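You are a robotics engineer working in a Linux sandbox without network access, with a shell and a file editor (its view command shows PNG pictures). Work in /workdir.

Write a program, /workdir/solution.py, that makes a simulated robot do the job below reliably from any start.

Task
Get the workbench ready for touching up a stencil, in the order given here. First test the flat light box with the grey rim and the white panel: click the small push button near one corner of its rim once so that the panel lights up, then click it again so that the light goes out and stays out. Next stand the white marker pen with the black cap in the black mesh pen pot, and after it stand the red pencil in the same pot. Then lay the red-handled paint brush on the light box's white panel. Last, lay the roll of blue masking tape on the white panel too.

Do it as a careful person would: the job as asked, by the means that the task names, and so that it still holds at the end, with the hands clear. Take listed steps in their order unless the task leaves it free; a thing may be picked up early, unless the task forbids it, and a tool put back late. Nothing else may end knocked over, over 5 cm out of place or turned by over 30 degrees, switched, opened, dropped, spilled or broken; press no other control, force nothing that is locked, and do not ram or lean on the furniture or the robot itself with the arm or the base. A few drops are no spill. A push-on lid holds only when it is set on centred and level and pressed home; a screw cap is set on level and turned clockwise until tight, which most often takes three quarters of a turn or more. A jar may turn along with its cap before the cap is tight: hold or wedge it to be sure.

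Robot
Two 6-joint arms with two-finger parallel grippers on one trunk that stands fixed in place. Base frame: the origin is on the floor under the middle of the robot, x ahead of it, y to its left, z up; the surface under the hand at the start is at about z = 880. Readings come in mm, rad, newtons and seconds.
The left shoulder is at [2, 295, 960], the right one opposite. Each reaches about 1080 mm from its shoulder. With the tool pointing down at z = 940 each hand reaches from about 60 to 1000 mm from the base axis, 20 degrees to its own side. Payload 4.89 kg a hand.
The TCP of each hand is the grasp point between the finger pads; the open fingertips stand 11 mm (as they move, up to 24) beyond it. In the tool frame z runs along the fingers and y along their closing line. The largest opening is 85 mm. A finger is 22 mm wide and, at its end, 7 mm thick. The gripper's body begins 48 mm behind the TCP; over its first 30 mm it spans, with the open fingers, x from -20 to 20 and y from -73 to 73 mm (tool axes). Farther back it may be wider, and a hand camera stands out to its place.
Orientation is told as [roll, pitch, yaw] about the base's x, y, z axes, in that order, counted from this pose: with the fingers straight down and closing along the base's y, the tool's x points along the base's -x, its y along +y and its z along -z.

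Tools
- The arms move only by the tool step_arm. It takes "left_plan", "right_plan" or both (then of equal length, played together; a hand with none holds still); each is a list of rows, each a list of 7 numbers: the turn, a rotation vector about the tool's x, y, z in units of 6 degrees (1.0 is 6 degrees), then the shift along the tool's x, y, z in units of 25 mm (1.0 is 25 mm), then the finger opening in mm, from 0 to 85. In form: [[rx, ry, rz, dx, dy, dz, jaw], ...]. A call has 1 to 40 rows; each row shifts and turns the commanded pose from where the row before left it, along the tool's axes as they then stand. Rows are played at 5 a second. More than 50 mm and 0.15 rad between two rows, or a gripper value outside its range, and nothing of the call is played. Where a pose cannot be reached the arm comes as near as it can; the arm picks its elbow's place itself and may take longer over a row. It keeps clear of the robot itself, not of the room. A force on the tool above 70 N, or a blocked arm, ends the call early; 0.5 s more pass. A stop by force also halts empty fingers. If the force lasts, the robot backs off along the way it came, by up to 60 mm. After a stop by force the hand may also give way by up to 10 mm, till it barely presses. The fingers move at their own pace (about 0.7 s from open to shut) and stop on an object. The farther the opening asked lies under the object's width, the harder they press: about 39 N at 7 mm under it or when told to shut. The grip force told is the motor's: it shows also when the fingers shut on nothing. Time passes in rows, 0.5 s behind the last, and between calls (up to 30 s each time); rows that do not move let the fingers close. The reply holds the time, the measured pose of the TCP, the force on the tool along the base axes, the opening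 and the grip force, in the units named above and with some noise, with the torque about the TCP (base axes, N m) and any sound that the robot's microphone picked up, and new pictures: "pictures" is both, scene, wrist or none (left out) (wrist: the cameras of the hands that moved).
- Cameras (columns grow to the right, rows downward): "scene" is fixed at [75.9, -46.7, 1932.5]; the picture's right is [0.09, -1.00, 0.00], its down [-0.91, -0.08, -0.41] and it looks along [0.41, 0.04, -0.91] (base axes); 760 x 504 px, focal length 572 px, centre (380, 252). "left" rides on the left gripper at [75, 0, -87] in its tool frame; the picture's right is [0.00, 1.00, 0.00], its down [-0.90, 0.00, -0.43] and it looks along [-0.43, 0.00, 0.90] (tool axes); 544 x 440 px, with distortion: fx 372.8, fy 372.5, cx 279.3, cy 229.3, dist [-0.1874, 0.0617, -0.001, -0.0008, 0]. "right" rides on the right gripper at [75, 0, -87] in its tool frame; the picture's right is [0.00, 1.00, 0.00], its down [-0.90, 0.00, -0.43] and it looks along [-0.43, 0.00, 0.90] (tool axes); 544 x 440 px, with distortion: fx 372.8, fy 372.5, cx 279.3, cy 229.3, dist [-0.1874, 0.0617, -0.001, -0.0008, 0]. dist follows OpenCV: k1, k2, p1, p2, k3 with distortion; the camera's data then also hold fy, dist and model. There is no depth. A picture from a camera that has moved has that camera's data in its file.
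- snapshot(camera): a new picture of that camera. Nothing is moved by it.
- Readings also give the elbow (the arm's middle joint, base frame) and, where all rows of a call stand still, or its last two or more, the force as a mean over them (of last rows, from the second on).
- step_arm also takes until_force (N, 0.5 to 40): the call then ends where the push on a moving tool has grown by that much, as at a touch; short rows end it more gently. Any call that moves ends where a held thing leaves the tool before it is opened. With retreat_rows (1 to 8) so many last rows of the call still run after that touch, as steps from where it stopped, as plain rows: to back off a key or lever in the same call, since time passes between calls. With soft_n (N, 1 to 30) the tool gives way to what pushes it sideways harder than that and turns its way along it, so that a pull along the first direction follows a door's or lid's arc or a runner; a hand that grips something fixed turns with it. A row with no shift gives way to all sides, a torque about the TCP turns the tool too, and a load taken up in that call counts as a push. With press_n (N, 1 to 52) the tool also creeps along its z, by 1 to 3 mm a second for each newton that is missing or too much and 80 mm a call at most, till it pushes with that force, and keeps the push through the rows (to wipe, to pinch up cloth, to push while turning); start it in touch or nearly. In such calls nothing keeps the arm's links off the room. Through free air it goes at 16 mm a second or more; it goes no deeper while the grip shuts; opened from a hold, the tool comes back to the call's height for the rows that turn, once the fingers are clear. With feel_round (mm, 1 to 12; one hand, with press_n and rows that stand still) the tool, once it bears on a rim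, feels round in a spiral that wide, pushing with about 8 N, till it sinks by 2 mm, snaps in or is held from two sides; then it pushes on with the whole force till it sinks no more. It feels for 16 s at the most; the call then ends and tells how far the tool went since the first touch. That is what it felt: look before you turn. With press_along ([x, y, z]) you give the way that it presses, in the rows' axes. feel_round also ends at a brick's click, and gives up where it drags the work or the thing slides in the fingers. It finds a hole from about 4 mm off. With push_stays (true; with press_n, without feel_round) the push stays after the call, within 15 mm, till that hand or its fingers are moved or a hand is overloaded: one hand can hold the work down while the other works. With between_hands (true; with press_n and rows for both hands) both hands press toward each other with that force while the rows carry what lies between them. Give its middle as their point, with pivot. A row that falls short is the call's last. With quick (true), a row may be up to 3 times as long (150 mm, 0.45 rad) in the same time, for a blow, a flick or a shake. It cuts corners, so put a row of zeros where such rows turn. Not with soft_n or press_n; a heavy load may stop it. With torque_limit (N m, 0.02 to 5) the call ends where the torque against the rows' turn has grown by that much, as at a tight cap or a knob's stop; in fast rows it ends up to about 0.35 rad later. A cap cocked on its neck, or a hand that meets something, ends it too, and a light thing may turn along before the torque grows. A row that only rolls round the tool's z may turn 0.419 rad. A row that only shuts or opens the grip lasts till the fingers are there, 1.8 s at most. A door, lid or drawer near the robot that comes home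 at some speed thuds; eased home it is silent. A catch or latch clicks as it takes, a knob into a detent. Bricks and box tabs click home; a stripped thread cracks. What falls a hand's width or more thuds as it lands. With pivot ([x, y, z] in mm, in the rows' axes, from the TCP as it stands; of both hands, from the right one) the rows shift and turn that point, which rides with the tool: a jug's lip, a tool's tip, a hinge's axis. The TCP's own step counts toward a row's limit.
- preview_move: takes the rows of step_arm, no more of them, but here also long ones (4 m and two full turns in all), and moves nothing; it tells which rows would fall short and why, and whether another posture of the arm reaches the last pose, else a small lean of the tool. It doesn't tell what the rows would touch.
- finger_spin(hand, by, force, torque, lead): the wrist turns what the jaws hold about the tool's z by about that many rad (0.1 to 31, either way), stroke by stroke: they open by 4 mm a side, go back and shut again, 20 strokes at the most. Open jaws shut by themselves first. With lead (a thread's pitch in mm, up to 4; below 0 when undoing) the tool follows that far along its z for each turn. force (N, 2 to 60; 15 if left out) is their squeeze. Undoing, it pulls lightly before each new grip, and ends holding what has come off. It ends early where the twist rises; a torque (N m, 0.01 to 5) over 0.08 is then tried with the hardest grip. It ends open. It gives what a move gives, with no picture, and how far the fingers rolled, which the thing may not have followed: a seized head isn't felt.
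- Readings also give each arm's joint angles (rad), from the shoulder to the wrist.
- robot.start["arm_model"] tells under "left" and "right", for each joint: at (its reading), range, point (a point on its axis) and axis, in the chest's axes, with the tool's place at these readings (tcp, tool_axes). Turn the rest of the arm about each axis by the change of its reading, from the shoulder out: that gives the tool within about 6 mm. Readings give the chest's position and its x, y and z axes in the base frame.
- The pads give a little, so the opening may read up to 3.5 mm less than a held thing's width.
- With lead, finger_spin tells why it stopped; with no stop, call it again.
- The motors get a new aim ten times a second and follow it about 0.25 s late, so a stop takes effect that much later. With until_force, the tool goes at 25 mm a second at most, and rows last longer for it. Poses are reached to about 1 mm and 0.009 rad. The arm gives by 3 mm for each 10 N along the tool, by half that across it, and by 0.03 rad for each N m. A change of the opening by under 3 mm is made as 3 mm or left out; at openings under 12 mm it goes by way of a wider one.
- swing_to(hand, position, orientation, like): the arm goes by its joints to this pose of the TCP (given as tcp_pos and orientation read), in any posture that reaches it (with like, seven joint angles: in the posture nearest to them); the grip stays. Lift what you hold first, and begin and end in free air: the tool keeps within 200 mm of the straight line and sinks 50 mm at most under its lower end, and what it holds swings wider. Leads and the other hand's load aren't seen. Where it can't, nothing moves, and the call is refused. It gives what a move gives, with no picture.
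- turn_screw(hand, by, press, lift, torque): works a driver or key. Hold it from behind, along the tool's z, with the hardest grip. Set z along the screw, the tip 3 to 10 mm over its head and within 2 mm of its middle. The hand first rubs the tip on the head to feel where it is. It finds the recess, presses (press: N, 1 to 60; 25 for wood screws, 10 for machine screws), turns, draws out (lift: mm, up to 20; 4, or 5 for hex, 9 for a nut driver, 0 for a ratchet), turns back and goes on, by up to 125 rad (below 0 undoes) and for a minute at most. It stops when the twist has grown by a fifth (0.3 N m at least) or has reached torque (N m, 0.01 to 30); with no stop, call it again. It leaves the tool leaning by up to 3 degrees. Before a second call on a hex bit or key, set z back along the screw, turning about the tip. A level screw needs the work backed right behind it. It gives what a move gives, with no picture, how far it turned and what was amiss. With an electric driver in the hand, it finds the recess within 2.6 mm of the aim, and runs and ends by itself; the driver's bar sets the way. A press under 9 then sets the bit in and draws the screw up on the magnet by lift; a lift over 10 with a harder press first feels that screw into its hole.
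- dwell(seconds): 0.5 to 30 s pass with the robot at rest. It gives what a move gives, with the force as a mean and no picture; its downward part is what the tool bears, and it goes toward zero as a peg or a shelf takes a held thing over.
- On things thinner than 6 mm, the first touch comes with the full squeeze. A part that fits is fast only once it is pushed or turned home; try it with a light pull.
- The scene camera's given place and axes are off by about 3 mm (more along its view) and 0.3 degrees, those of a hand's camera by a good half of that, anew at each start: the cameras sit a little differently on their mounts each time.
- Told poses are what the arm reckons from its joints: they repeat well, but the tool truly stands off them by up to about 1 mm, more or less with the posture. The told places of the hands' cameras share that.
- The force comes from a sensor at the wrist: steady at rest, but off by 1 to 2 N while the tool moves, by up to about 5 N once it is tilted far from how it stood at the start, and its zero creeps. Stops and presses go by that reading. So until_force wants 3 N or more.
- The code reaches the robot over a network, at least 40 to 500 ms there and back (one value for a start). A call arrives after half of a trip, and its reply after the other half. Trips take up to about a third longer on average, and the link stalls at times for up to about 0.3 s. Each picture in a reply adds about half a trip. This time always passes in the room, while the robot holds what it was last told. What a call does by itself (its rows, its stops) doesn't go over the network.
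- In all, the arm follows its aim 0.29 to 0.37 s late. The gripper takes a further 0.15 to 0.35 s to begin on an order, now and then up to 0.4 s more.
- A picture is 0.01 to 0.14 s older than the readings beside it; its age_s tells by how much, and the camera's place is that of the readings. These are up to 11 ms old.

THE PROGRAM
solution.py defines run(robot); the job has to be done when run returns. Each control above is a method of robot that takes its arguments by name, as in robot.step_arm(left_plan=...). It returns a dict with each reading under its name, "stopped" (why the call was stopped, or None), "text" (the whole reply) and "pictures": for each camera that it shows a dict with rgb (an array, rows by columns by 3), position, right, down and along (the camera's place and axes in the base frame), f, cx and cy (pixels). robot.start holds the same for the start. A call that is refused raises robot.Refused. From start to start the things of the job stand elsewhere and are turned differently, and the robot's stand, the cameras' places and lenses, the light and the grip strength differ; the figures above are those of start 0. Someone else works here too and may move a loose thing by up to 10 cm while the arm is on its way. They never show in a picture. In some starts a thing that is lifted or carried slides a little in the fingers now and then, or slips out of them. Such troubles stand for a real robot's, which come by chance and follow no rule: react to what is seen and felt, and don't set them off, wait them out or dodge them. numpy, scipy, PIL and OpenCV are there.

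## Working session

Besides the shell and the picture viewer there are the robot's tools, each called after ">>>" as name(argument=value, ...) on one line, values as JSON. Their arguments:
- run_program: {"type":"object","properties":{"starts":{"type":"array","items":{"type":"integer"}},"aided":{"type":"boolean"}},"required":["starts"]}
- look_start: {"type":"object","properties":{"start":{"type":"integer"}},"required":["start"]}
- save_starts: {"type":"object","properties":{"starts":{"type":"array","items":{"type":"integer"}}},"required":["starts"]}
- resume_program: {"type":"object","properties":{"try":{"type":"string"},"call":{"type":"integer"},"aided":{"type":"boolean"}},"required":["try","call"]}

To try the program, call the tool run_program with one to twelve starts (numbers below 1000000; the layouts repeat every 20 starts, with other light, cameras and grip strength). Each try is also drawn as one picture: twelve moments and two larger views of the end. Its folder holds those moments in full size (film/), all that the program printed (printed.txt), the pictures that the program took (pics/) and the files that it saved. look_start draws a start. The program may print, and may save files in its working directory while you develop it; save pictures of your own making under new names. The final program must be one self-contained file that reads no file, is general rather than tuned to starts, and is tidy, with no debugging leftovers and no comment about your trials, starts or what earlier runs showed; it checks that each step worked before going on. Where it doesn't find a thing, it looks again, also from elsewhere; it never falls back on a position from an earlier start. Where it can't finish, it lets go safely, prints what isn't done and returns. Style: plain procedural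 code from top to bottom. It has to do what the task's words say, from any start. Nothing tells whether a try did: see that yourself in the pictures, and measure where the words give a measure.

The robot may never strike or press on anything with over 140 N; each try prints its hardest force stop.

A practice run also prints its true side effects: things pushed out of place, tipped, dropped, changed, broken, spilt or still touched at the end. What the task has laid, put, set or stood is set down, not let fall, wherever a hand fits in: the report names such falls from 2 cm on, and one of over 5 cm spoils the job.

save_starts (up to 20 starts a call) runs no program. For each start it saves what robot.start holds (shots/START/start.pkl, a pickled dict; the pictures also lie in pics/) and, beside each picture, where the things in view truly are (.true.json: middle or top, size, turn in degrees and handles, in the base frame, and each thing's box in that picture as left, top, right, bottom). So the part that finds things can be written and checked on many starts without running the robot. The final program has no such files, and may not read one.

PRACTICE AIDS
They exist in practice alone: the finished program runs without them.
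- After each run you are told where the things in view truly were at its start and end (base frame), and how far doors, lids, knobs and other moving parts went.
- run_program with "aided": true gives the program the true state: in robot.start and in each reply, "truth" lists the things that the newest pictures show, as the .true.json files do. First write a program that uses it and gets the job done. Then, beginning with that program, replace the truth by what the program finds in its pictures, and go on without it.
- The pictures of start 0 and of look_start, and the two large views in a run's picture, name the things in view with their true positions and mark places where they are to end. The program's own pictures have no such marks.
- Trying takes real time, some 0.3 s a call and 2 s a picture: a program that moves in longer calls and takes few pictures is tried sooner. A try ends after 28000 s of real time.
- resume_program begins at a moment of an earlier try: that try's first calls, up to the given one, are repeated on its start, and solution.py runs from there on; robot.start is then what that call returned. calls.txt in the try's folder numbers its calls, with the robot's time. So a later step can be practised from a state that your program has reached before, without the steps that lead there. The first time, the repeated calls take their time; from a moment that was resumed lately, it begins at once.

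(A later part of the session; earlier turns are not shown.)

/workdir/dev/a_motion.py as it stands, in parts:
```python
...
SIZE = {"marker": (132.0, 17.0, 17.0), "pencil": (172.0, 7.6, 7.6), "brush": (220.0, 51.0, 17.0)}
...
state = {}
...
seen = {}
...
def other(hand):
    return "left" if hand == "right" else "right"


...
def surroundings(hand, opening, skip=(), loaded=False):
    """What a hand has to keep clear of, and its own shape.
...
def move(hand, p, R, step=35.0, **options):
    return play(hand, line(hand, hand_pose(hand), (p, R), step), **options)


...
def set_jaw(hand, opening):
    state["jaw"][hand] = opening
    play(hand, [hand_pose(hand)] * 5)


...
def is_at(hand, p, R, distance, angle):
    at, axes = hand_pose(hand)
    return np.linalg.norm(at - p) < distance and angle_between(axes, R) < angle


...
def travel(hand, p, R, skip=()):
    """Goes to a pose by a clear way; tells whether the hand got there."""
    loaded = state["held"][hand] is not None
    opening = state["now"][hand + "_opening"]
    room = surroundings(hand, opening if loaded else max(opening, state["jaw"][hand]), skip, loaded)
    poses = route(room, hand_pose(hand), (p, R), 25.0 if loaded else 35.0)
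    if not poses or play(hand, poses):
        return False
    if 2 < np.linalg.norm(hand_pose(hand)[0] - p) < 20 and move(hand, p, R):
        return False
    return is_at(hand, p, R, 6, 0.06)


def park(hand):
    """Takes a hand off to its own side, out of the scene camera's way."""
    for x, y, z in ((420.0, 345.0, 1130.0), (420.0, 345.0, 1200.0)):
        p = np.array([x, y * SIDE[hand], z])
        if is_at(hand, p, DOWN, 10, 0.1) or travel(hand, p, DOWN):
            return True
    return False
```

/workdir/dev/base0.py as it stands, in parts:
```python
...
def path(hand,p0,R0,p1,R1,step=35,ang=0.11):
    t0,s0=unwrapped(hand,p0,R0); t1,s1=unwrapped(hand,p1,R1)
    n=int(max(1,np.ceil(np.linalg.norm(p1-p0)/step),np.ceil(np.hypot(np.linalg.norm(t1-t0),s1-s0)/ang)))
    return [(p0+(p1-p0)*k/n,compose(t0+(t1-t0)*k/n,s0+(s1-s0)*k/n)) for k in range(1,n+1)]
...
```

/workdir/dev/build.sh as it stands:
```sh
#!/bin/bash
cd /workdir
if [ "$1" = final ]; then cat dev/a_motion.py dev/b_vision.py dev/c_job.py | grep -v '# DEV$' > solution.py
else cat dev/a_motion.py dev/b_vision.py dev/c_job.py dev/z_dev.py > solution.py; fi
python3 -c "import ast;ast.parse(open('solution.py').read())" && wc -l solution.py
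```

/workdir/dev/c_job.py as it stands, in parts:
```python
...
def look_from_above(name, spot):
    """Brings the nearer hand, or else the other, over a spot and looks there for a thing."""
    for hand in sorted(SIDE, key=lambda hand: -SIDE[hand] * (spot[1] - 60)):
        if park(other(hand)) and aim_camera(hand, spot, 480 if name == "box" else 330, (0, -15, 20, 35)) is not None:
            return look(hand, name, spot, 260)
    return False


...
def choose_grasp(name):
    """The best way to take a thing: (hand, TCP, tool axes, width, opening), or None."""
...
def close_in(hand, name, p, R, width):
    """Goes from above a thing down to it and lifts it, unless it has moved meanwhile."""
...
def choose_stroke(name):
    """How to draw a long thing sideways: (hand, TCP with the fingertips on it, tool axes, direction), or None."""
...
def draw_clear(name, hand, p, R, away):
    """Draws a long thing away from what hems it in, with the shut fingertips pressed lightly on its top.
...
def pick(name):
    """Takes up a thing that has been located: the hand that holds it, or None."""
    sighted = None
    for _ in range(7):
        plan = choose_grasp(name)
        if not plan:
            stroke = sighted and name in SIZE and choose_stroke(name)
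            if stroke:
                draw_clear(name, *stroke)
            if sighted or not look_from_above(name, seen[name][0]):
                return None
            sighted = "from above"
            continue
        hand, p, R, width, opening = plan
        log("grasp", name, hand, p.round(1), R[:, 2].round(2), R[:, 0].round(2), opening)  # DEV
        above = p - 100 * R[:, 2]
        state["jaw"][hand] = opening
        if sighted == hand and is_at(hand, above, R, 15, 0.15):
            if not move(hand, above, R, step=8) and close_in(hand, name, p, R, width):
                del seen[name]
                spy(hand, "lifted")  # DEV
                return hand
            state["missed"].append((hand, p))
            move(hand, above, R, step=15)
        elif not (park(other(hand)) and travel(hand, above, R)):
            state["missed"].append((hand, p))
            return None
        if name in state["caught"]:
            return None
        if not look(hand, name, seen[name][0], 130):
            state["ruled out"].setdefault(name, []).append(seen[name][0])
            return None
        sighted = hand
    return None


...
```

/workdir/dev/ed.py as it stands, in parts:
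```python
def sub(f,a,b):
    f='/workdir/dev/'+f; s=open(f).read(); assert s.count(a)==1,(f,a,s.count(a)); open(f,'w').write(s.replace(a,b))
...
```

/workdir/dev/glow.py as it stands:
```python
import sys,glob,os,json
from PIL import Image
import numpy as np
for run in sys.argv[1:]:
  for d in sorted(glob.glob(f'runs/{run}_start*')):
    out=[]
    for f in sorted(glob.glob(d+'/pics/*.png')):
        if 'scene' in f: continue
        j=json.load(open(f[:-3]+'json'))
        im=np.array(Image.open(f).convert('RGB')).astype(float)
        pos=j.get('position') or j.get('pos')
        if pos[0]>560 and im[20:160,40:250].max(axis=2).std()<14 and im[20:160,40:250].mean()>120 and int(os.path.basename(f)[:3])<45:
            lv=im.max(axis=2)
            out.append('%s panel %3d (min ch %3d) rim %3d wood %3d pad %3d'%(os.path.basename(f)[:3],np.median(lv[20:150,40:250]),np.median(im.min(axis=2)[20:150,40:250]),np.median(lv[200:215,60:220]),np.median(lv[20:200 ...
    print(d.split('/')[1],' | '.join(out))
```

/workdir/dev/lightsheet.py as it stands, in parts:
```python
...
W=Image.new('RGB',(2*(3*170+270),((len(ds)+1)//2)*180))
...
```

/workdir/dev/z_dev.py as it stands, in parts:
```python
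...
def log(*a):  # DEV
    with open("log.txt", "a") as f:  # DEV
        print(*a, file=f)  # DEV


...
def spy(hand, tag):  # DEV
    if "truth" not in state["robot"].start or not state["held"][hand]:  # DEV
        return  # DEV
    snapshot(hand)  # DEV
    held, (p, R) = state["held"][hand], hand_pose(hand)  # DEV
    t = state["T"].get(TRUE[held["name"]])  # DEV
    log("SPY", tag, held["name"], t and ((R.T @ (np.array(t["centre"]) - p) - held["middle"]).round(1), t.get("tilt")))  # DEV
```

```bash
cd /workdir && cat dev/ed.py && python3 - <<'EOF'
import sys; sys.path.insert(0,'dev')
from ed import *
sub(A,'''    loaded = state["held"][hand] is not None
    opening = state["now"][hand + "_opening"]
    room = surroundings(hand, opening if loaded else max(opening, state["jaw"][hand]), skip, loaded)
''','''    loaded = state["held"][hand] is not None
    if not loaded and state["jaw"][hand] < state["now"][hand + "_opening"] - 5:
        set_jaw(hand, state["jaw"][hand])
    room = surroundings(hand, max(state["now"][hand + "_opening"], state["jaw"][hand]), skip, loaded)
''')
sub(C,'''    sighted = None
    for _ in range(7):
        plan = choose_grasp(name)
        if not plan:
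            stroke = sighted and name in SIZE and choose_stroke(name)
            if stroke:
                draw_clear(name, *stroke)
            if sighted or not look_from_above(name, seen[name][0]):
                return None
            sighted = "from above"
            continue
        hand, p, R, width, opening = plan
        log("grasp", name, hand, p.round(1), R[:, 2].round(2), R[:, 0].round(2), opening)  # DEV
        above = p - 100 * R[:, 2]
        state["jaw"][hand] = opening
        if sighted == hand and is_at(hand, above, R, 15, 0.15):
            if not move(hand, above, R, step=8) and close_in(hand, name, p, R, width):
                del seen[name]
                spy(hand, "lifted")  # DEV
                return hand
            state["missed"].append((hand, p))
            move(hand, above, R, step=15)
        elif not (park(other(hand)) and travel(hand, above, R)):
            state["missed"].append((hand, p))
            return None
        if name in state["caught"]:
            return None
''','''    sighted = None
    for _ in range(7):
        plan, hovering = choose_grasp(name), False
        if plan:
            hand, p, R, width, opening = plan
            log("grasp", name, hand, p.round(1), R[:, 2].round(2), R[:, 0].round(2), opening)  # DEV
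            above = p - 100 * R[:, 2]
            state["jaw"][hand] = opening
            if sighted == hand and is_at(hand, above, R, 15, 0.15):
                if not move(hand, above, R, step=8) and close_in(hand, name, p, R, width):
                    del seen[name]
                    spy(hand, "lifted")  # DEV
                    return hand
                state["missed"].append((hand, p))
                move(hand, above, R, step=15)
                hovering = True
            elif not (hovering := park(other(hand)) and travel(hand, above, R)):
                state["missed"].append((hand, p))
        elif stroke := sighted and name in SIZE and choose_stroke(name):
            draw_clear(name, *stroke)
        if name in state["caught"]:
            return None
        if not hovering:
            # There may be a way once the thing has been placed from close by.
            if sighted or not look_from_above(name, seen[name][0]):
                return None
            sighted = "from above"
            continue
''')
EOF
grep -n "def pick" -A42 dev/c_job.py; grep -n "travel(.*\[" dev/c_job.py | head; grep -n "skip" dev/*_motion.py | head -20
```

```text
def sub(f,a,b):
    f='/workdir/dev/'+f; s=open(f).read(); assert s.count(a)==1,(f,a,s.count(a)); open(f,'w').write(s.replace(a,b))
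def func(f,name,new):
    import re
    f='/workdir/dev/'+f; s=open(f).read(); a=s.index('def %s('%name); m=re.search(r'\n\n\n(?=\S)',s[a:]); b=a+m.start()+1 if m else len(s)
    open(f,'w').write(s[:a]+new.strip('\n')+'\n'+s[b:] if new.strip() else s[:a]+s[b+2:])
A,B,C='a_motion.py','b_vision.py','c_job.py'
408:def pick(name):
409-    """Takes up a thing that has been located: the hand that holds it, or None."""
410-    sighted = None
411-    for _ in range(7):
412-        plan, hovering = choose_grasp(name), False
413-        if plan:
414-            hand, p, R, width, opening = plan
415-            log("grasp", name, hand, p.round(1), R[:, 2].round(2), R[:, 0].round(2), opening)  # DEV
416-            above = p - 100 * R[:, 2]
417-            state["jaw"][hand] = opening
418-            if sighted == hand and is_at(hand, above, R, 15, 0.15):
419-                if not move(hand, above, R, step=8) and close_in(hand, name, p, R, width):
420-                    del seen[name]
421-                    spy(hand, "lifted")  # DEV
422-                    return hand
423-                state["missed"].append((hand, p))
424-                move(hand, above, R, step=15)
425-                hovering = True
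426-            elif not (hovering := park(other(hand)) and travel(hand, above, R)):
427-                state["missed"].append((hand, p))
428-        elif stroke := sighted and name in SIZE and choose_stroke(name):
429-            draw_clear(name, *stroke)
430-        if name in state["caught"]:
431-            return None
432-        if not hovering:
433-            # There may be a way once the thing has been placed from close by.
434-            if sighted or not look_from_above(name, seen[name][0]):
435-                return None
436-            sighted = "from above"
437-            continue
438-        if not look(hand, name, seen[name][0], 130):
439-            state["ruled out"].setdefault(name, []).append(seen[name][0])
440-            return None
441-        sighted = hand
442-    return None
443-
444-
445-# ---------------------------------------------------------------- standing a pen in the pot
446-
447-def hover_height():
448-    """How far above its place in the pot a pen has to be to pass over all that is there."""
449-    return 150.0 if state["standing"] else 125.0
450-
228:def surroundings(hand, opening, skip=(), loaded=False):
244:        if name in shapes and name not in skip:
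246:        elif name not in skip:
247:            doubt = 12.0 if name in state["standing"] and "pot" not in skip else 0.0
405:def travel(hand, p, R, skip=()):
410:    room = surroundings(hand, max(state["now"][hand + "_opening"], state["jaw"][hand]), skip, loaded)
```

```bash
cd /workdir && python3 - <<'EOF'
import sys; sys.path.insert(0,'dev')
from ed import *
sub(A,'def travel(hand, p, R, skip=()):','def travel(hand, p, R):')
sub(A,'state["jaw"][hand]), skip, loaded)','state["jaw"][hand]), loaded=loaded)')
EOF
grep -n "travel(" dev/a_motion.py dev/c_job.py | cut -c1-150; dev/build.sh final; awk 'length>120' solution.py; grep -n -i -E "# DEV|truth|open\(|pickle|[^.]log\(|trial" solution.py; python3 -c "import solution" ; python3 --version; cp solution.py dev/final_v6.py; python3 dev/glow.py 047
```

```text
dev/a_motion.py:405:def travel(hand, p, R):
dev/a_motion.py:423:        if is_at(hand, p, DOWN, 10, 0.1) or travel(hand, p, DOWN):
dev/c_job.py:85:        if travel(hand, p, R):
dev/c_job.py:158:        if not travel(hand, expected - R @ tip + 70 * UP, R):
dev/c_job.py:312:    travel(hand, p + 35 * UP, R)
dev/c_job.py:390:    if not (park(other(hand)) and travel(hand, p + 60 * UP, R) and look(hand, name, middle, 30)):
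dev/c_job.py:426:            elif not (hovering := park(other(hand)) and travel(hand, above, R)):
dev/c_job.py:528:        elif not travel(hand, over, R):
dev/c_job.py:576:        if not travel(hand, p + 35 * UP, R):
1380 solution.py
Python 3.13.15
047_start410 012 panel 198 (min ch 194) rim 123 wood 116 pad 103 | 018 panel 225 (min ch 220) rim  95 wood  81 pad 136 | 025 panel 207 (min ch 202) rim 128 wood 118 pad 107
047_start411 007 panel 237 (min ch 229) rim 149 wood 153 pad 127 | 013 panel 255 (min ch 255) rim 117 wood 108 pad 162 | 020 panel 212 (min ch 204) rim 133 wood 135 pad 112
047_start412 008 panel 216 (min ch 206) rim 137 wood 135 pad  96 | 014 panel 240 (min ch 232) rim 106 wood  94 pad 149 | 021 panel 215 (min ch 205) rim 135 wood 130 pad  99
047_start413 
047_start414 008 panel 229 (min ch 221) rim 142 wood 120 pad 114 | 014 panel 255 (min ch 253) rim 116 wood  90 pad 161 | 021 panel 220 (min ch 212) rim 138 wood 116 pad 110
047_start415 008 panel 205 (min ch 197) rim 134 wood 131 pad 113 | 014 panel 254 (min ch 247) rim 106 wood  97 pad 156 | 021 panel 205 (min ch 197) rim 132 wood 132 pad 114
047_start416 008 panel 201 (min ch 197) rim 125 wood 115 pad 101 | 014 panel 249 (min ch 246) rim 101 wood  85 pad 145 | 021 panel 211 (min ch 207) rim 131 wood 120 pad 107
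047_start417 008 panel 216 (min ch 209) rim 139 wood 135 pad 114 | 014 panel 242 (min ch 238) rim 106 wood  95 pad 152 | 021 panel 201 (min ch 195) rim 129 wood 126 pad 105
047_start418 008 panel 189 (min ch 178) rim 123 wood 117 pad  86 | 014 panel 227 (min ch 216) rim  97 wood  85 pad 135 | 021 panel 178 (min ch 167) rim 114 wood 110 pad  80
047_start419 007 panel 251 (min ch 241) rim 158 wood 155 pad 112 | 013 panel 254 (min ch 249) rim 111 wood 100 pad 153 | 020 panel 231 (min ch 222) rim 142 wood 139 pad 104
```

```bash
cd /workdir && cat dev/glow.py dev/lightsheet.py; ls runs/047_start413/pics | grep png | head -12
```

```text
import sys,glob,os,json
from PIL import Image
import numpy as np
for run in sys.argv[1:]:
  for d in sorted(glob.glob(f'runs/{run}_start*')):
    out=[]
    for f in sorted(glob.glob(d+'/pics/*.png')):
        if 'scene' in f: continue
        j=json.load(open(f[:-3]+'json'))
        im=np.array(Image.open(f).convert('RGB')).astype(float)
        pos=j.get('position') or j.get('pos')
        if pos[0]>560 and im[20:160,40:250].max(axis=2).std()<14 and im[20:160,40:250].mean()>120 and int(os.path.basename(f)[:3])<45:
            lv=im.max(axis=2)
            out.append('%s panel %3d (min ch %3d) rim %3d wood %3d pad %3d'%(os.path.basename(f)[:3],np.median(lv[20:150,40:250]),np.median(im.min(axis=2)[20:150,40:250]),np.median(lv[200:215,60:220]),np.median(lv[20:200,400:480]),np.median(lv[275:310,262:272])))
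    print(d.split('/')[1],' | '.join(out))
import sys,glob,os
from PIL import Image, ImageDraw
import numpy as np
run=sys.argv[1]
ds=sorted(glob.glob(f'runs/{run}_start*'))
W=Image.new('RGB',(2*(3*170+270),((len(ds)+1)//2)*180))
for i,d in enumerate(ds):
    fs=sorted(glob.glob(d+'/pics/*.png'))
    fs=[f for f in fs if not os.path.basename(f).startswith('000')]
    w=[]
    for f in fs:
        if 'scene' in f:
            if w: break
        else: w.append(f)
    x0,y0=(i%2)*(3*170+270),(i//2)*180
    for k,f in enumerate(w[-3:]):
        W.paste(Image.open(f).convert('RGB').resize((170,138)),(x0+k*170,y0+20))
    last=[f for f in fs if 'scene' in f][-1]
    W.paste(Image.open(last).convert('RGB').resize((266,176)),(x0+510,y0))
    ImageDraw.Draw(W).text((x0+4,y0+4),d.split('start')[1]+' (%d views)'%len(w),fill='yellow')
W.save('/tmp/light.png')
000_left.png
000_right.png
000_scene.png
004_scene.png
005_scene.png
008_left.png
014_left.png
021_left.png
025_scene.png
028_right.png
033_right.png
043_left.png
```

>>> run_program(starts=[430,431,432,433,434,435,436,437,438,439])

```text
start 430: the program ran to its end; ended at 313 s after 118 calls; force stops 0; side effects: none; picture: runs/050_start430/film.png
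truly, at the start (base frame, mm): light box power button middle [720.0, 5.0, 902.0], slid to -0.0 (shut 0.0, open 2.0); black marker middle [348.0, -45.0, 888.0], turned 90.0 degrees; pen pot middle [233.0, 38.0, 929.0], turned -94.0 degrees; pencil middle [363.0, -240.0, 884.0], turned -104.0 degrees; paint brush middle [226.0, -193.0, 888.0], turned 82.0 degrees; light box top top [571.0, -160.0, 902.0], turned 90.0 degrees; masking tape middle [224.0, 158.0, 906.0], turned 73.0 degrees; tub of green ink middle [675.0, -370.0, 1471.0], turned -90.0 degrees; iron heat dial middle [490.0, 185.0, 967.0], turned to 0.0 degrees (shut 0.0, open 270.0); tub of black ink middle [675.0, -485.0, 1471.0], turned -90.0 degrees; iron middle [505.0, 185.0, 964.0], turned 180.0 degrees; marker cap middle [398.0, -45.0, 888.0], turned 90.0 degrees; light box middle [580.0, -160.0, 891.0], turned 90.0 degrees; ceramic iron rest middle [505.0, 185.0, 884.0], turned 90.0 degrees; iron cord middle [520.0, 245.0, 901.0]; iron plug middle [788.0, 160.0, 1060.0], turned -90.0 degrees
truly, at the end (base frame, mm): light box power button middle [720.0, 5.0, 902.0], slid to -0.0 (shut 0.0, open 2.0); black marker middle [250.0, 39.0, 945.0], turned -7.0 degrees; pen pot middle [233.0, 38.0, 929.0], turned -94.0 degrees; pencil middle [241.0, 51.0, 955.0], turned -127.0 degrees; paint brush middle [523.0, -207.0, 910.0], turned 91.0 degrees; light box top top [571.0, -160.0, 902.0], turned 90.0 degrees; masking tape middle [617.0, -62.0, 914.0], turned 93.0 degrees; iron heat dial middle [490.0, 185.0, 967.0], turned to 0.0 degrees (shut 0.0, open 270.0); heat gun switch middle [559.0, 394.0, 932.0], slid to -0.0 (shut 0.0, open 12.0); mixing cup middle [295.0, 400.0, 928.0], turned 90.0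 degrees; heat gun middle [556.0, 456.0, 911.0], turned 90.0 degrees; iron cord middle [515.0, 237.0, 902.0]; iron middle [505.0, 186.0, 964.0], turned 180.0 degrees; ceramic iron rest middle [505.0, 185.0, 884.0], turned 90.0 degrees; steel plate for the heat gun middle [552.0, 470.0, 881.0], turned 90.0 degrees; stirring stick middle [220.0, 400.0, 882.0], turned 90.0 degrees
truly, parts that move: light box power button slides from 0 (shut) to 2 (open) mm: -0 at the start, -0 to 2 on the way, -0 at the end; iron heat dial turns from 0 (shut) to 270 (open) degrees: 0 at the start, 0 to 0 on the way, 0 at the end; heat gun switch slides from 0 (shut) to 12 (open) mm: -0 at the start, -0 to -0 on the way, -0 at the end; kitchen scale tare button slides from 0 (shut) to 2 (open) mm: -0 at the start, -0 to -0 on the way, -0 at the end
All steps are done.

start 431: the program ran to its end; ended at 286 s after 115 calls; force stops 0; side effects: none; picture: runs/050_start431/film.png
truly, at the start (base frame, mm): light box power button middle [820.0, 105.0, 902.0], slid to -0.0 (shut 0.0, open 2.0); black marker middle [448.0, 55.0, 888.0], turned 90.0 degrees; pen pot middle [430.0, 160.0, 929.0], turned 90.0 degrees; pencil middle [422.0, -52.0, 884.0], turned -75.0 degrees; paint brush middle [316.0, 2.0, 888.0], turned -102.0 degrees; light box top top [671.0, -60.0, 902.0], turned 90.0 degrees; masking tape middle [324.0, 258.0, 906.0], turned 73.0 degrees; iron heat dial middle [590.0, 285.0, 967.0], turned to 0.0 degrees (shut 0.0, open 270.0); iron middle [605.0, 285.0, 964.0], turned 180.0 degrees; iron cord middle [620.0, 345.0, 901.0]; ceramic iron rest middle [605.0, 285.0, 884.0], turned 90.0 degrees; marker cap middle [498.0, 55.0, 888.0],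 turned 90.0 degrees; light box middle [680.0, -60.0, 891.0], turned 90.0 degrees; mixing cup middle [395.0, 500.0, 928.0], turned 90.0 degrees; iron plug middle [888.0, 260.0, 1060.0], turned -90.0 degrees; heat gun switch middle [659.0, 494.0, 932.0], slid to -0.0 (shut 0.0, open 12.0)
truly, at the end (base frame, mm): light box power button middle [820.0, 105.0, 902.0], slid to -0.0 (shut 0.0, open 2.0); black marker middle [444.0, 165.0, 945.0], turned 10.0 degrees; pen pot middle [430.0, 160.0, 929.0], turned 90.0 degrees; pencil middle [416.0, 167.0, 955.0], turned -38.0 degrees; paint brush middle [623.0, -101.0, 910.0], turned -91.0 degrees; light box top top [671.0, -60.0, 902.0], turned 90.0 degrees; masking tape middle [718.0, 40.0, 914.0], turned 75.0 degrees; marker cap middle [462.0, 165.0, 993.0], turned 10.0 degrees; iron heat dial middle [590.0, 285.0, 967.0], turned to 0.0 degrees (shut 0.0, open 270.0); mixing cup middle [395.0, 500.0, 928.0], turned 90.0 degrees; iron middle [605.0, 285.0, 964.0], turned 180.0 degrees; iron cord middle [616.0, 334.0, 908.0]; stirring stick middle [320.0, 500.0, 882.0], turned 90.0 degrees; ceramic iron rest middle [605.0, 285.0, 884.0], turned 90.0 degrees; spare black shirt panel middle [579.0, -485.0, 880.0], its own corners [[843.0, -686.0, 880.0], [848.0, -288.0, 880.0], [314.0, -313.0, 880.0], [314.0, -650.0, 880.0]], 100% lying open; heat gun switch middle [659.0, 494.0, 932.0], slid to -0.0 (shut 0.0, open 12.0)
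truly, parts that move: light box power button slides from 0 (shut) to 2 (open) mm: -0 at the start, -0 to 2 on the way, -0 at the end; iron heat dial turns from 0 (shut) to 270 (open) degrees: 0 at the start, 0 to 0 on the way, 0 at the end; heat gun switch slides from 0 (shut) to 12 (open) mm: -0 at the start, -0 to -0 on the way, -0 at the end; kitchen scale tare button slides from 0 (shut) to 2 (open) mm: -0 at the start, -0 to -0 on the way, -0 at the end
All steps are done.

start 432: the program ran to its end; ended at 315 s after 116 calls; force stops 0; side effects: none; picture: runs/050_start432/film.png
truly, at the start (base frame, mm): light box power button middle [820.0, 55.0, 902.0], slid to -0.0 (shut 0.0, open 2.0); black marker middle [448.0, 5.0, 888.0], turned 90.0 degrees; pen pot middle [367.0, 81.0, 929.0], turned -176.0 degrees; pencil middle [437.0, -181.0, 884.0], turned -77.0 degrees; paint brush middle [361.0, -145.0, 888.0], turned 90.0 degrees; light box top top [671.0, -110.0, 902.0], turned 90.0 degrees; masking tape middle [324.0, 208.0, 906.0], turned 73.0 degrees; iron heat dial middle [590.0, 235.0, 967.0], turned to 0.0 degrees (shut 0.0, open 270.0); iron middle [605.0, 235.0, 964.0], turned 180.0 degrees; marker cap middle [498.0, 5.0, 888.0], turned 90.0 degrees; ceramic iron rest middle [605.0, 235.0, 884.0], turned 90.0 degrees; iron cord middle [620.0, 295.0, 901.0]; funnel middle [775.0, 210.0, 1492.0], turned -90.0 degrees; measuring jug middle [775.0, 20.0, 1502.0], turned -90.0 degrees; kitchen timer middle [775.0, 350.0, 1447.0], turned -90.0 degrees; mixing cup middle [395.0, 450.0, 928.0], turned 90.0 degrees
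truly, at the end (base frame, mm): light box power button middle [820.0, 55.0, 902.0], slid to -0.0 (shut 0.0, open 2.0); black marker middle [382.0, 76.0, 945.0], turned -6.0 degrees; pen pot middle [367.0, 81.0, 929.0], turned -176.0 degrees; pencil middle [384.0, 87.0, 956.0], turned -3.0 degrees; paint brush middle [624.0, -160.0, 910.0], turned 90.0 degrees; light box top top [671.0, -110.0, 902.0], turned 90.0 degrees; masking tape middle [720.0, -11.0, 914.0], turned 73.0 degrees; mixing cup middle [395.0, 450.0, 928.0], turned 90.0 degrees; iron heat dial middle [589.0, 235.0, 967.0], turned to 0.0 degrees (shut 0.0, open 270.0); stirring stick middle [320.0, 450.0, 882.0], turned 90.0 degrees; iron middle [604.0, 235.0, 964.0], turned -180.0 degrees; marker cap middle [398.0, 71.0, 993.0], turned -6.0 degrees; iron cord middle [623.0, 288.0, 903.0]; heat gun middle [656.0, 506.0, 911.0], turned 90.0 degrees; heat gun switch middle [659.0, 444.0, 932.0], slid to -0.0 (shut 0.0, open 12.0); ceramic iron rest middle [605.0, 235.0, 884.0], turned 90.0 degrees
truly, parts that move: light box power button slides from 0 (shut) to 2 (open) mm: -0 at the start, -0 to 1 on the way, -0 at the end; iron heat dial turns from 0 (shut) to 270 (open) degrees: 0 at the start, 0 to 0 on the way, 0 at the end; heat gun switch slides from 0 (shut) to 12 (open) mm: -0 at the start, -0 to -0 on the way, -0 at the end; kitchen scale tare button slides from 0 (shut) to 2 (open) mm: -0 at the start, -0 to -0 on the way, -0 at the end
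All steps are done.

start 433: the program ran to its end; ended at 306 s after 122 calls; force stops 0; side effects: none; picture: runs/050_start433/film.png
truly, at the start (base frame, mm): light box power button middle [820.0, 5.0, 902.0], slid to -0.0 (shut 0.0, open 2.0); black marker middle [448.0, -45.0, 888.0], turned 90.0 degrees; pen pot middle [430.0, 60.0, 929.0], turned 90.0 degrees; pencil middle [398.0, -351.0, 884.0], turned -176.0 degrees; paint brush middle [340.0, -100.0, 888.0], turned 90.0 degrees; light box top top [671.0, -160.0, 902.0], turned 90.0 degrees; masking tape middle [324.0, 158.0, 906.0], turned 73.0 degrees; light box middle [680.0, -160.0, 891.0], turned 90.0 degrees; tub of green ink middle [775.0, -370.0, 1471.0], turned -90.0 degrees; iron heat dial middle [590.0, 186.0, 967.0], turned to 0.0 degrees (shut 0.0, open 270.0); marker cap middle [498.0, -45.0, 888.0], turned 90.0 degrees; lid middle [775.0, -370.0, 1511.0], turned -90.0 degrees; tub of black ink middle [775.0, -485.0, 1471.0], turned -90.0 degrees; iron middle [605.0, 186.0, 964.0], turned 180.0 degrees; mixing cup middle [395.0, 400.0, 928.0], turned 90.0 degrees
truly, at the end (base frame, mm): light box power button middle [820.0, 5.0, 902.0], slid to -0.0 (shut 0.0, open 2.0); black marker middle [444.0, 67.0, 945.0], turned 32.0 degrees; pen pot middle [430.0, 60.0, 929.0], turned 90.0 degrees; pencil middle [447.0, 56.0, 955.0], turned -169.0 degrees; paint brush middle [622.0, -206.0, 910.0], turned 91.0 degrees; light box top top [671.0, -160.0, 902.0], turned 90.0 degrees; masking tape middle [718.0, -60.0, 914.0], turned 74.0 degrees; mixing cup middle [395.0, 400.0, 928.0], turned 90.0 degrees; stirring stick middle [320.0, 400.0, 882.0], turned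 90.0 degrees; iron heat dial middle [588.0, 187.0, 967.0], turned to 0.0 degrees (shut 0.0, open 270.0); kitchen scale tare button middle [339.0, 525.0, 899.0], slid to -0.0 (shut 0.0, open 2.0); heat gun middle [656.0, 457.0, 911.0], turned 90.0 degrees; iron cord middle [596.0, 232.0, 906.0]; marker cap middle [460.0, 72.0, 993.0], turned 32.0 degrees; heat gun switch middle [658.0, 394.0, 932.0], slid to -0.0 (shut 0.0, open 12.0); iron middle [603.0, 187.0, 964.0], turned 180.0 degrees
truly, parts that move: light box power button slides from 0 (shut) to 2 (open) mm: -0 at the start, -0 to 1.6 on the way, -0 at the end; iron heat dial turns from 0 (shut) to 270 (open) degrees: 0 at the start, 0 to 0 on the way, 0 at the end; kitchen scale tare button slides from 0 (shut) to 2 (open) mm: -0 at the start, -0 to -0 on the way, -0 at the end; heat gun switch slides from 0 (shut) to 12 (open) mm: -0 at the start, -0 to -0 on the way, -0 at the end
All steps are done.

start 434: the program ran to its end; ended at 301 s after 117 calls; force stops 0; side effects: none; picture: runs/050_start434/film.png
truly, at the start (base frame, mm): light box power button middle [720.0, 5.0, 902.0], slid to -0.0 (shut 0.0, open 2.0); black marker middle [348.0, -45.0, 888.0], turned 90.0 degrees; pen pot middle [330.0, 60.0, 929.0], turned 90.0 degrees; pencil middle [346.0, -189.0, 884.0], turned 105.0 degrees; paint brush middle [243.0, -216.0, 888.0], turned 110.0 degrees; light box top top [571.0, -160.0, 902.0], turned 90.0 degrees; masking tape middle [227.0, 151.0, 903.0], turned 77.0 degrees; iron heat dial middle [490.0, 185.0, 967.0], turned to 0.0 degrees (shut 0.0, open 270.0); iron middle [505.0, 186.0, 964.0], turned 180.0 degrees; funnel middle [675.0, 160.0,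 1492.0], turned -90.0 degrees; marker cap middle [398.0, -45.0, 888.0], turned 90.0 degrees; ceramic iron rest middle [505.0, 185.0, 884.0], turned 90.0 degrees; iron cord middle [519.0, 244.0, 901.0]; mixing cup middle [295.0, 400.0, 928.0], turned 90.0 degrees; light box middle [580.0, -160.0, 891.0], turned 90.0 degrees
truly, at the end (base frame, mm): light box power button middle [720.0, 5.0, 902.0], slid to -0.0 (shut 0.0, open 2.0); black marker middle [337.0, 67.0, 942.0], turned -1.0 degrees; pen pot middle [330.0, 60.0, 929.0], turned 90.0 degrees; pencil middle [339.0, 45.0, 956.0], turned 151.0 degrees; paint brush middle [524.0, -210.0, 910.0], turned 90.0 degrees; light box top top [571.0, -160.0, 902.0], turned 90.0 degrees; masking tape middle [617.0, -62.0, 914.0], turned 76.0 degrees; iron heat dial middle [490.0, 186.0, 967.0], turned to 0.0 degrees (shut 0.0, open 270.0); mixing cup middle [295.0, 400.0, 928.0], turned 90.0 degrees; heat gun middle [556.0, 457.0, 911.0], turned 90.0 degrees; iron cord middle [517.0, 234.0, 903.0]; iron middle [505.0, 186.0, 964.0], turned 180.0 degrees; ceramic iron rest middle [505.0, 185.0, 884.0], turned 90.0 degrees; steel plate for the heat gun middle [552.0, 470.0, 881.0], turned 90.0 degrees; stirring stick middle [220.0, 400.0, 882.0], turned 90.0 degrees; marker cap middle [361.0, 59.0, 985.0], turned -1.0 degrees
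truly, parts that move: light box power button slides from 0 (shut) to 2 (open) mm: -0 at the start, -0 to 0.9 on the way, -0 at the end; iron heat dial turns from 0 (shut) to 270 (open) degrees: 0 at the start, 0 to 0 on the way, 0 at the end; heat gun switch slides from 0 (shut) to 12 (open) mm: -0 at the start, -0 to -0 on the way, -0 at the end
All steps are done.

start 435: the program ran to its end; ended at 376 s after 142 calls; force stops 0; side effects: none; picture: runs/050_start435/film.png
truly, at the start (base frame, mm): light box power button middle [720.0, 105.0, 902.0], slid to -0.0 (shut 0.0, open 2.0); black marker middle [348.0, 55.0, 888.0], turned 90.0 degrees; pen pot middle [334.0, 133.0, 929.0], turned 108.0 degrees; pencil middle [304.0, -219.0, 884.0], turned 162.0 degrees; paint brush middle [240.0, 0.0, 888.0], turned 90.0 degrees; light box top top [571.0, -60.0, 902.0], turned 90.0 degrees; masking tape middle [223.0, 263.0, 906.0], turned 72.0 degrees; iron heat dial middle [490.0, 285.0, 967.0], turned to 0.0 degrees (shut 0.0, open 270.0); funnel middle [675.0, 260.0, 1492.0], turned -90.0 degrees; iron middle [505.0, 285.0, 964.0], turned 180.0 degrees; iron cord middle [521.0, 347.0, 901.0]; measuring jug middle [675.0, 70.0, 1502.0], turned -90.0 degrees; ceramic iron rest middle [505.0, 285.0, 884.0], turned 90.0 degrees; marker cap middle [398.0, 55.0, 888.0], turned 90.0 degrees; mixing cup middle [295.0, 500.0, 928.0], turned 90.0 degrees; light box middle [580.0, -60.0, 891.0], turned 90.0 degrees
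truly, at the end (base frame, mm): light box power button middle [720.0, 105.0, 902.0], slid to -0.0 (shut 0.0, open 2.0); black marker middle [350.0, 133.0, 945.0], turned 6.0 degrees; pen pot middle [334.0, 133.0, 929.0], turned 108.0 degrees; pencil middle [361.0, 119.0, 968.0], turned -174.0 degrees; paint brush middle [523.0, -100.0, 910.0], turned 90.0 degrees; light box top top [571.0, -60.0, 902.0], turned 90.0 degrees; masking tape middle [620.0, 39.0, 914.0], turned 74.0 degrees; iron heat dial middle [488.0, 285.0, 967.0], turned to 0.0 degrees (shut 0.0, open 270.0); iron middle [503.0, 285.0, 964.0], turned 180.0 degrees; iron cord middle [522.0, 334.0, 909.0]; marker cap middle [366.0, 133.0, 993.0], turned 6.0 degrees; ceramic iron rest middle [505.0, 285.0, 884.0], turned 90.0 degrees; spare black shirt panel middle [479.0, -485.0, 880.0], its own corners [[743.0, -686.0, 880.0], [748.0, -288.0, 880.0], [214.0, -313.0, 880.0], [214.0, -650.0, 880.0]], 100% lying open; heat gun middle [556.0, 556.0, 911.0], turned 90.0 degrees; stirring stick middle [220.0, 500.0, 882.0], turned 90.0 degrees; steel plate for the heat gun middle [552.0, 570.0, 881.0], turned 90.0 degrees
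truly, parts that move: light box power button slides from 0 (shut) to 2 (open) mm: -0 at the start, -0 to 1.4 on the way, -0 at the end; iron heat dial turns from 0 (shut) to 270 (open) degrees: 0 at the start, 0 to 0 on the way, 0 at the end; heat gun switch slides from 0 (shut) to 12 (open) mm: -0 at the start, -0 to -0 on the way, -0 at the end
All steps are done.

start 436: the program ran to its end; ended at 323 s after 115 calls; force stops 0; side effects: none; picture: runs/050_start436/film.png
truly, at the start (base frame, mm): light box power button middle [720.0, 5.0, 902.0], slid to -0.0 (shut 0.0, open 2.0); black marker middle [348.0, -45.0, 888.0], turned 90.0 degrees; pen pot middle [330.0, 60.0, 929.0], turned 90.0 degrees; pencil middle [364.0, -216.0, 884.0], turned 84.0 degrees; paint brush middle [240.0, -100.0, 888.0], turned 90.0 degrees; light box top top [571.0, -160.0, 902.0], turned 90.0 degrees; masking tape middle [224.0, 158.0, 906.0], turned 73.0 degrees; iron heat dial middle [490.0, 185.0, 967.0], turned to 0.0 degrees (shut 0.0, open 270.0); funnel middle [675.0, 160.0, 1492.0], turned -90.0 degrees; light box middle [580.0, -160.0, 891.0], turned 90.0 degrees; iron middle [505.0, 185.0, 964.0], turned 180.0 degrees; measuring jug middle [675.0, -30.0, 1502.0], turned -90.0 degrees; iron cord middle [520.0, 245.0, 901.0]; ceramic iron rest middle [505.0, 185.0, 884.0], turned 90.0 degrees; marker cap middle [398.0, -45.0, 888.0], turned 90.0 degrees; mixing cup middle [295.0, 400.0, 928.0], turned 90.0 degrees
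truly, at the end (base frame, mm): light box power button middle [720.0, 5.0, 902.0], slid to -0.0 (shut 0.0, open 2.0); black marker middle [343.0, 69.0, 945.0], turned 24.0 degrees; pen pot middle [330.0, 60.0, 929.0], turned 90.0 degrees; pencil middle [346.0, 58.0, 955.0], turned -173.0 degrees; paint brush middle [524.0, -203.0, 910.0], turned 91.0 degrees; light box top top [571.0, -160.0, 902.0], turned 90.0 degrees; masking tape middle [618.0, -60.0, 914.0], turned 75.0 degrees; iron heat dial middle [489.0, 185.0, 967.0], turned to 0.0 degrees (shut 0.0, open 270.0); heat gun switch middle [559.0, 394.0, 932.0], slid to -0.0 (shut 0.0, open 12.0); mixing cup middle [295.0, 400.0, 928.0], turned 90.0 degrees; heat gun middle [556.0, 456.0, 911.0], turned 90.0 degrees; iron cord middle [523.0, 235.0, 907.0]; iron middle [504.0, 185.0, 964.0], turned 180.0 degrees; ceramic iron rest middle [505.0, 185.0, 884.0], turned 90.0 degrees; steel plate for the heat gun middle [552.0, 470.0, 881.0], turned 90.0 degrees; marker cap middle [359.0, 75.0, 992.0], turned 24.0 degrees
truly, parts that move: light box power button slides from 0 (shut) to 2 (open) mm: -0 at the start, -0 to 2 on the way, -0 at the end; iron heat dial turns from 0 (shut) to 270 (open) degrees: 0 at the start, 0 to 0 on the way, 0 at the end; heat gun switch slides from 0 (shut) to 12 (open) mm: -0 at the start, -0 to -0 on the way, -0 at the end
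All steps are done.

start 437: the program ran to its end; ended at 333 s after 117 calls; force stops 0; side effects: none; picture: runs/050_start437/film.png
truly, at the start (base frame, mm): light box power button middle [770.0, 105.0, 902.0], slid to -0.0 (shut 0.0, open 2.0); black marker middle [398.0, 55.0, 888.0], turned 90.0 degrees; pen pot middle [380.0, 160.0, 929.0], turned 90.0 degrees; pencil middle [349.0, -95.0, 884.0], turned 85.0 degrees; paint brush middle [290.0, 0.0, 888.0], turned 90.0 degrees; light box top top [621.0, -60.0, 902.0], turned 90.0 degrees; masking tape middle [274.0, 258.0, 906.0], turned 73.0 degrees; iron heat dial middle [540.0, 285.0, 967.0], turned to 0.0 degrees (shut 0.0, open 270.0); iron middle [555.0, 285.0, 964.0], turned 180.0 degrees; iron cord middle [570.0, 345.0, 901.0]; iron plug middle [838.0, 260.0, 1060.0], turned -90.0 degrees; ceramic iron rest middle [555.0, 285.0, 884.0], turned 90.0 degrees; heat gun switch middle [609.0, 494.0, 932.0], slid to -0.0 (shut 0.0, open 12.0); marker cap middle [448.0, 55.0, 888.0], turned 90.0 degrees; heat gun middle [606.0, 556.0, 911.0], turned 90.0 degrees; mixing cup middle [345.0, 500.0, 928.0], turned 90.0 degrees
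truly, at the end (base frame, mm): light box power button middle [770.0, 105.0, 902.0], slid to -0.0 (shut 0.0, open 2.0); black marker middle [396.0, 159.0, 945.0], turned 26.0 degrees; pen pot middle [380.0, 161.0, 929.0], turned 90.0 degrees; pencil middle [394.0, 171.0, 955.0], turned -165.0 degrees; paint brush middle [573.0, -109.0, 910.0], turned 89.0 degrees; light box top top [621.0, -60.0, 902.0], turned 90.0 degrees; masking tape middle [669.0, 39.0, 914.0], turned 74.0 degrees; iron heat dial middle [539.0, 287.0, 967.0], turned to 0.0 degrees (shut 0.0, open 270.0); marker cap middle [413.0, 160.0, 992.0], turned 26.0 degrees; iron middle [554.0, 287.0, 964.0], turned 179.0 degrees; iron cord middle [553.0, 334.0, 904.0]; ceramic iron rest middle [555.0, 285.0, 884.0], turned 90.0 degrees; heat gun switch middle [609.0, 494.0, 932.0], slid to -0.0 (shut 0.0, open 12.0); spare black shirt panel middle [529.0, -485.0, 880.0], its own corners [[793.0, -686.0, 880.0], [798.0, -288.0, 880.0], [264.0, -313.0, 880.0], [264.0, -650.0, 880.0]], 100% lying open; heat gun middle [606.0, 556.0, 911.0], turned 90.0 degrees; stirring stick middle [270.0, 500.0, 882.0], turned 90.0 degrees
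truly, parts that move: light box power button slides from 0 (shut) to 2 (open) mm: -0 at the start, -0 to 1.2 on the way, -0 at the end; iron heat dial turns from 0 (shut) to 270 (open) degrees: 0 at the start, 0 to 0 on the way, 0 at the end; heat gun switch slides from 0 (shut) to 12 (open) mm: -0 at the start, -0 to -0 on the way, -0 at the end
All steps are done.

start 438: the program ran to its end; ended at 360 s after 145 calls; force stops 0; side effects: none; picture: runs/050_start438/film.png
truly, at the start (base frame, mm): light box power button middle [720.0, 55.0, 902.0], slid to -0.0 (shut 0.0, open 2.0); black marker middle [348.0, 5.0, 888.0], turned 90.0 degrees; pen pot middle [291.0, 72.0, 929.0], turned -87.0 degrees; pencil middle [358.0, -144.0, 884.0], turned 89.0 degrees; paint brush middle [233.0, -220.0, 888.0], turned -89.0 degrees; light box top top [571.0, -110.0, 902.0], turned 90.0 degrees; masking tape middle [224.0, 208.0, 906.0], turned 73.0 degrees; tub of green ink middle [675.0, -320.0, 1471.0], turned -90.0 degrees; iron heat dial middle [490.0, 235.0, 967.0], turned to 0.0 degrees (shut 0.0, open 270.0); lid middle [675.0, -320.0, 1511.0], turned -90.0 degrees; marker cap middle [398.0, 5.0, 888.0], turned 90.0 degrees; iron middle [505.0, 235.0, 964.0], turned 180.0 degrees; light box middle [580.0, -110.0, 891.0], turned 90.0 degrees; measuring jug middle [675.0, 20.0, 1502.0], turned -90.0 degrees; ceramic iron rest middle [505.0, 235.0, 884.0], turned 90.0 degrees; spare black shirt panel middle [479.0, -535.0, 880.0], its own corners [[743.0, -736.0, 880.0], [748.0, -338.0, 880.0], [214.0, -363.0, 880.0], [214.0, -700.0, 880.0]], 100% lying open
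truly, at the end (base frame, mm): light box power button middle [720.0, 55.0, 902.0], slid to -0.0 (shut 0.0, open 2.0); black marker middle [307.0, 68.0, 946.0], turned 8.0 degrees; pen pot middle [291.0, 72.0, 929.0], turned -87.0 degrees; pencil middle [305.0, 79.0, 955.0], turned -167.0 degrees; paint brush middle [523.0, -153.0, 910.0], turned -91.0 degrees; light box top top [571.0, -110.0, 902.0], turned 90.0 degrees; masking tape middle [618.0, -13.0, 914.0], turned 44.0 degrees; iron heat dial middle [491.0, 236.0, 967.0], turned to 0.0 degrees (shut 0.0, open 270.0); iron middle [506.0, 236.0, 964.0], turned 180.0 degrees; iron cord middle [512.0, 287.0, 902.0]; heat gun switch middle [559.0, 444.0, 932.0], slid to -0.0 (shut 0.0, open 12.0); mixing cup middle [295.0, 450.0, 928.0], turned 90.0 degrees; heat gun middle [556.0, 506.0, 911.0], turned 90.0 degrees; ceramic iron rest middle [505.0, 235.0, 884.0], turned 90.0 degrees; spare black shirt panel middle [479.0, -535.0, 880.0], its own corners [[743.0, -736.0, 880.0], [748.0, -338.0, 880.0], [214.0, -363.0, 880.0], [214.0, -700.0, 880.0]], 100% lying open; marker cap middle [322.0, 63.0, 994.0], turned 8.0 degrees
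truly, parts that move: light box power button slides from 0 (shut) to 2 (open) mm: -0 at the start, -0 to 2 on the way, -0 at the end; iron heat dial turns from 0 (shut) to 270 (open) degrees: 0 at the start, 0 to 0 on the way, 0 at the end; heat gun switch slides from 0 (shut) to 12 (open) mm: -0 at the start, -0 to -0 on the way, -0 at the end; kitchen scale tare button slides from 0 (shut) to 2 (open) mm: -0 at the start, -0 to -0 on the way, -0 at the end
All steps are done.

start 439: the program ran to its end; ended at 303 s after 116 calls; force stops 0; side effects: none; picture: runs/050_start439/film.png
truly, at the start (base frame, mm): light box power button middle [820.0, 55.0, 902.0], slid to -0.0 (shut 0.0, open 2.0); black marker middle [448.0, 5.0, 888.0], turned 90.0 degrees; pen pot middle [439.0, 89.0, 929.0], turned -82.0 degrees; pencil middle [416.0, -110.0, 884.0], turned 101.0 degrees; paint brush middle [315.0, -11.0, 888.0], turned -80.0 degrees; light box top top [671.0, -110.0, 902.0], turned 90.0 degrees; masking tape middle [324.0, 208.0, 906.0], turned 73.0 degrees; marker cap middle [498.0, 5.0, 888.0], turned 90.0 degrees; light box middle [680.0, -110.0, 891.0], turned 90.0 degrees; iron heat dial middle [590.0, 235.0, 967.0], turned to 0.0 degrees (shut 0.0, open 270.0)
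truly, at the end (base frame, mm): light box power button middle [820.0, 55.0, 902.0], slid to -0.0 (shut 0.0, open 2.0); black marker middle [455.0, 91.0, 945.0], turned 7.0 degrees; pen pot middle [439.0, 89.0, 929.0], turned -82.0 degrees; pencil middle [453.0, 79.0, 955.0], turned 170.0 degrees; paint brush middle [622.0, -151.0, 910.0], turned -90.0 degrees; light box top top [671.0, -110.0, 902.0], turned 90.0 degrees; masking tape middle [718.0, -10.0, 914.0], turned 73.0 degrees; mixing cup middle [395.0, 450.0, 928.0], turned 90.0 degrees; iron heat dial middle [592.0, 237.0, 967.0], turned to 0.0 degrees (shut 0.0, open 270.0); stirring stick middle [320.0, 450.0, 882.0], turned 90.0 degrees; marker cap middle [472.0, 93.0, 993.0], turned 7.0 degrees; iron middle [606.0, 237.0, 964.0], turned 179.0 degrees; iron cord middle [603.0, 283.0, 903.0]; heat gun middle [656.0, 506.0, 911.0], turned 90.0 degrees; heat gun switch middle [659.0, 444.0, 932.0], slid to -0.0 (shut 0.0, open 12.0); ceramic iron rest middle [605.0, 235.0, 884.0], turned 90.0 degrees
truly, parts that move: light box power button slides from 0 (shut) to 2 (open) mm: -0 at the start, -0 to 2 on the way, -0 at the end; iron heat dial turns from 0 (shut) to 270 (open) degrees: 0 at the start, 0 to 0 on the way, 0 at the end; heat gun switch slides from 0 (shut) to 12 (open) mm: -0 at the start, -0 to -0 on the way, -0 at the end; kitchen scale tare button slides from 0 (shut) to 2 (open) mm: -0 at the start, -0 to -0 on the way, -0 at the end
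All steps are done.
```

```bash
cd /workdir && python3 dev/glow.py 050; python3 dev/lightsheet.py 050; python3 - <<'EOF'
from PIL import Image
a=Image.open('/tmp/light.png'); W=Image.new('RGB',(a.width,a.height+150)); W.paste(a,(0,0))
for k,n in enumerate(('008','014','021')): W.paste(Image.open(f'runs/047_start413/pics/{n}_left.png').resize((170,138)),(k*170,a.height+8))
W.save('/tmp/light2.png')
EOF
```

```text
050_start430 010 panel 228 (min ch 224) rim 146 wood 135 pad 119 | 016 panel 252 (min ch 251) rim 113 wood  95 pad 159 | 023 panel 238 (min ch 235) rim 150 wood 138 pad 123
050_start431 009 panel 198 (min ch 185) rim 130 wood 112 pad 109 | 015 panel 243 (min ch 230) rim 103 wood  82 pad 152 | 022 panel 203 (min ch 190) rim 135 wood 117 pad 115
050_start432 010 panel 211 (min ch 206) rim 128 wood 124 pad 101 | 016 panel 255 (min ch 254) rim 110 wood 101 pad 158 | 023 panel 221 (min ch 216) rim 136 wood 135 pad 103
050_start433 
050_start434 012 panel 204 (min ch 195) rim 124 wood 110 pad  98 | 018 panel 252 (min ch 244) rim 100 wood  82 pad 140 | 025 panel 195 (min ch 187) rim 118 wood 105 pad  94
050_start435 010 panel 222 (min ch 220) rim 136 wood 134 pad 110 | 016 panel 243 (min ch 239) rim  94 wood  85 pad 134 | 023 panel 206 (min ch 204) rim 126 wood 124 pad 102
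050_start436 010 panel 223 (min ch 215) rim 144 wood 126 pad 118 | 016 panel 255 (min ch 254) rim 121 wood 100 pad 170 | 023 panel 235 (min ch 228) rim 151 wood 134 pad 125
050_start437 010 panel 227 (min ch 218) rim 144 wood 152 pad 123 | 016 panel 255 (min ch 254) rim 116 wood 111 pad 169 | 023 panel 230 (min ch 222) rim 148 wood 153 pad 126
050_start438 009 panel 226 (min ch 223) rim 138 wood 138 pad  93 | 015 panel 255 (min ch 254) rim 107 wood 100 pad 145 | 022 panel 231 (min ch 227) rim 142 wood 142 pad  96
050_start439 010 panel 200 (min ch 196) rim 121 wood 115 pad  88 | 016 panel 238 (min ch 236) rim  96 wood  85 pad 132 | 023 panel 230 (min ch 226) rim 139 wood 134 pad 102
```

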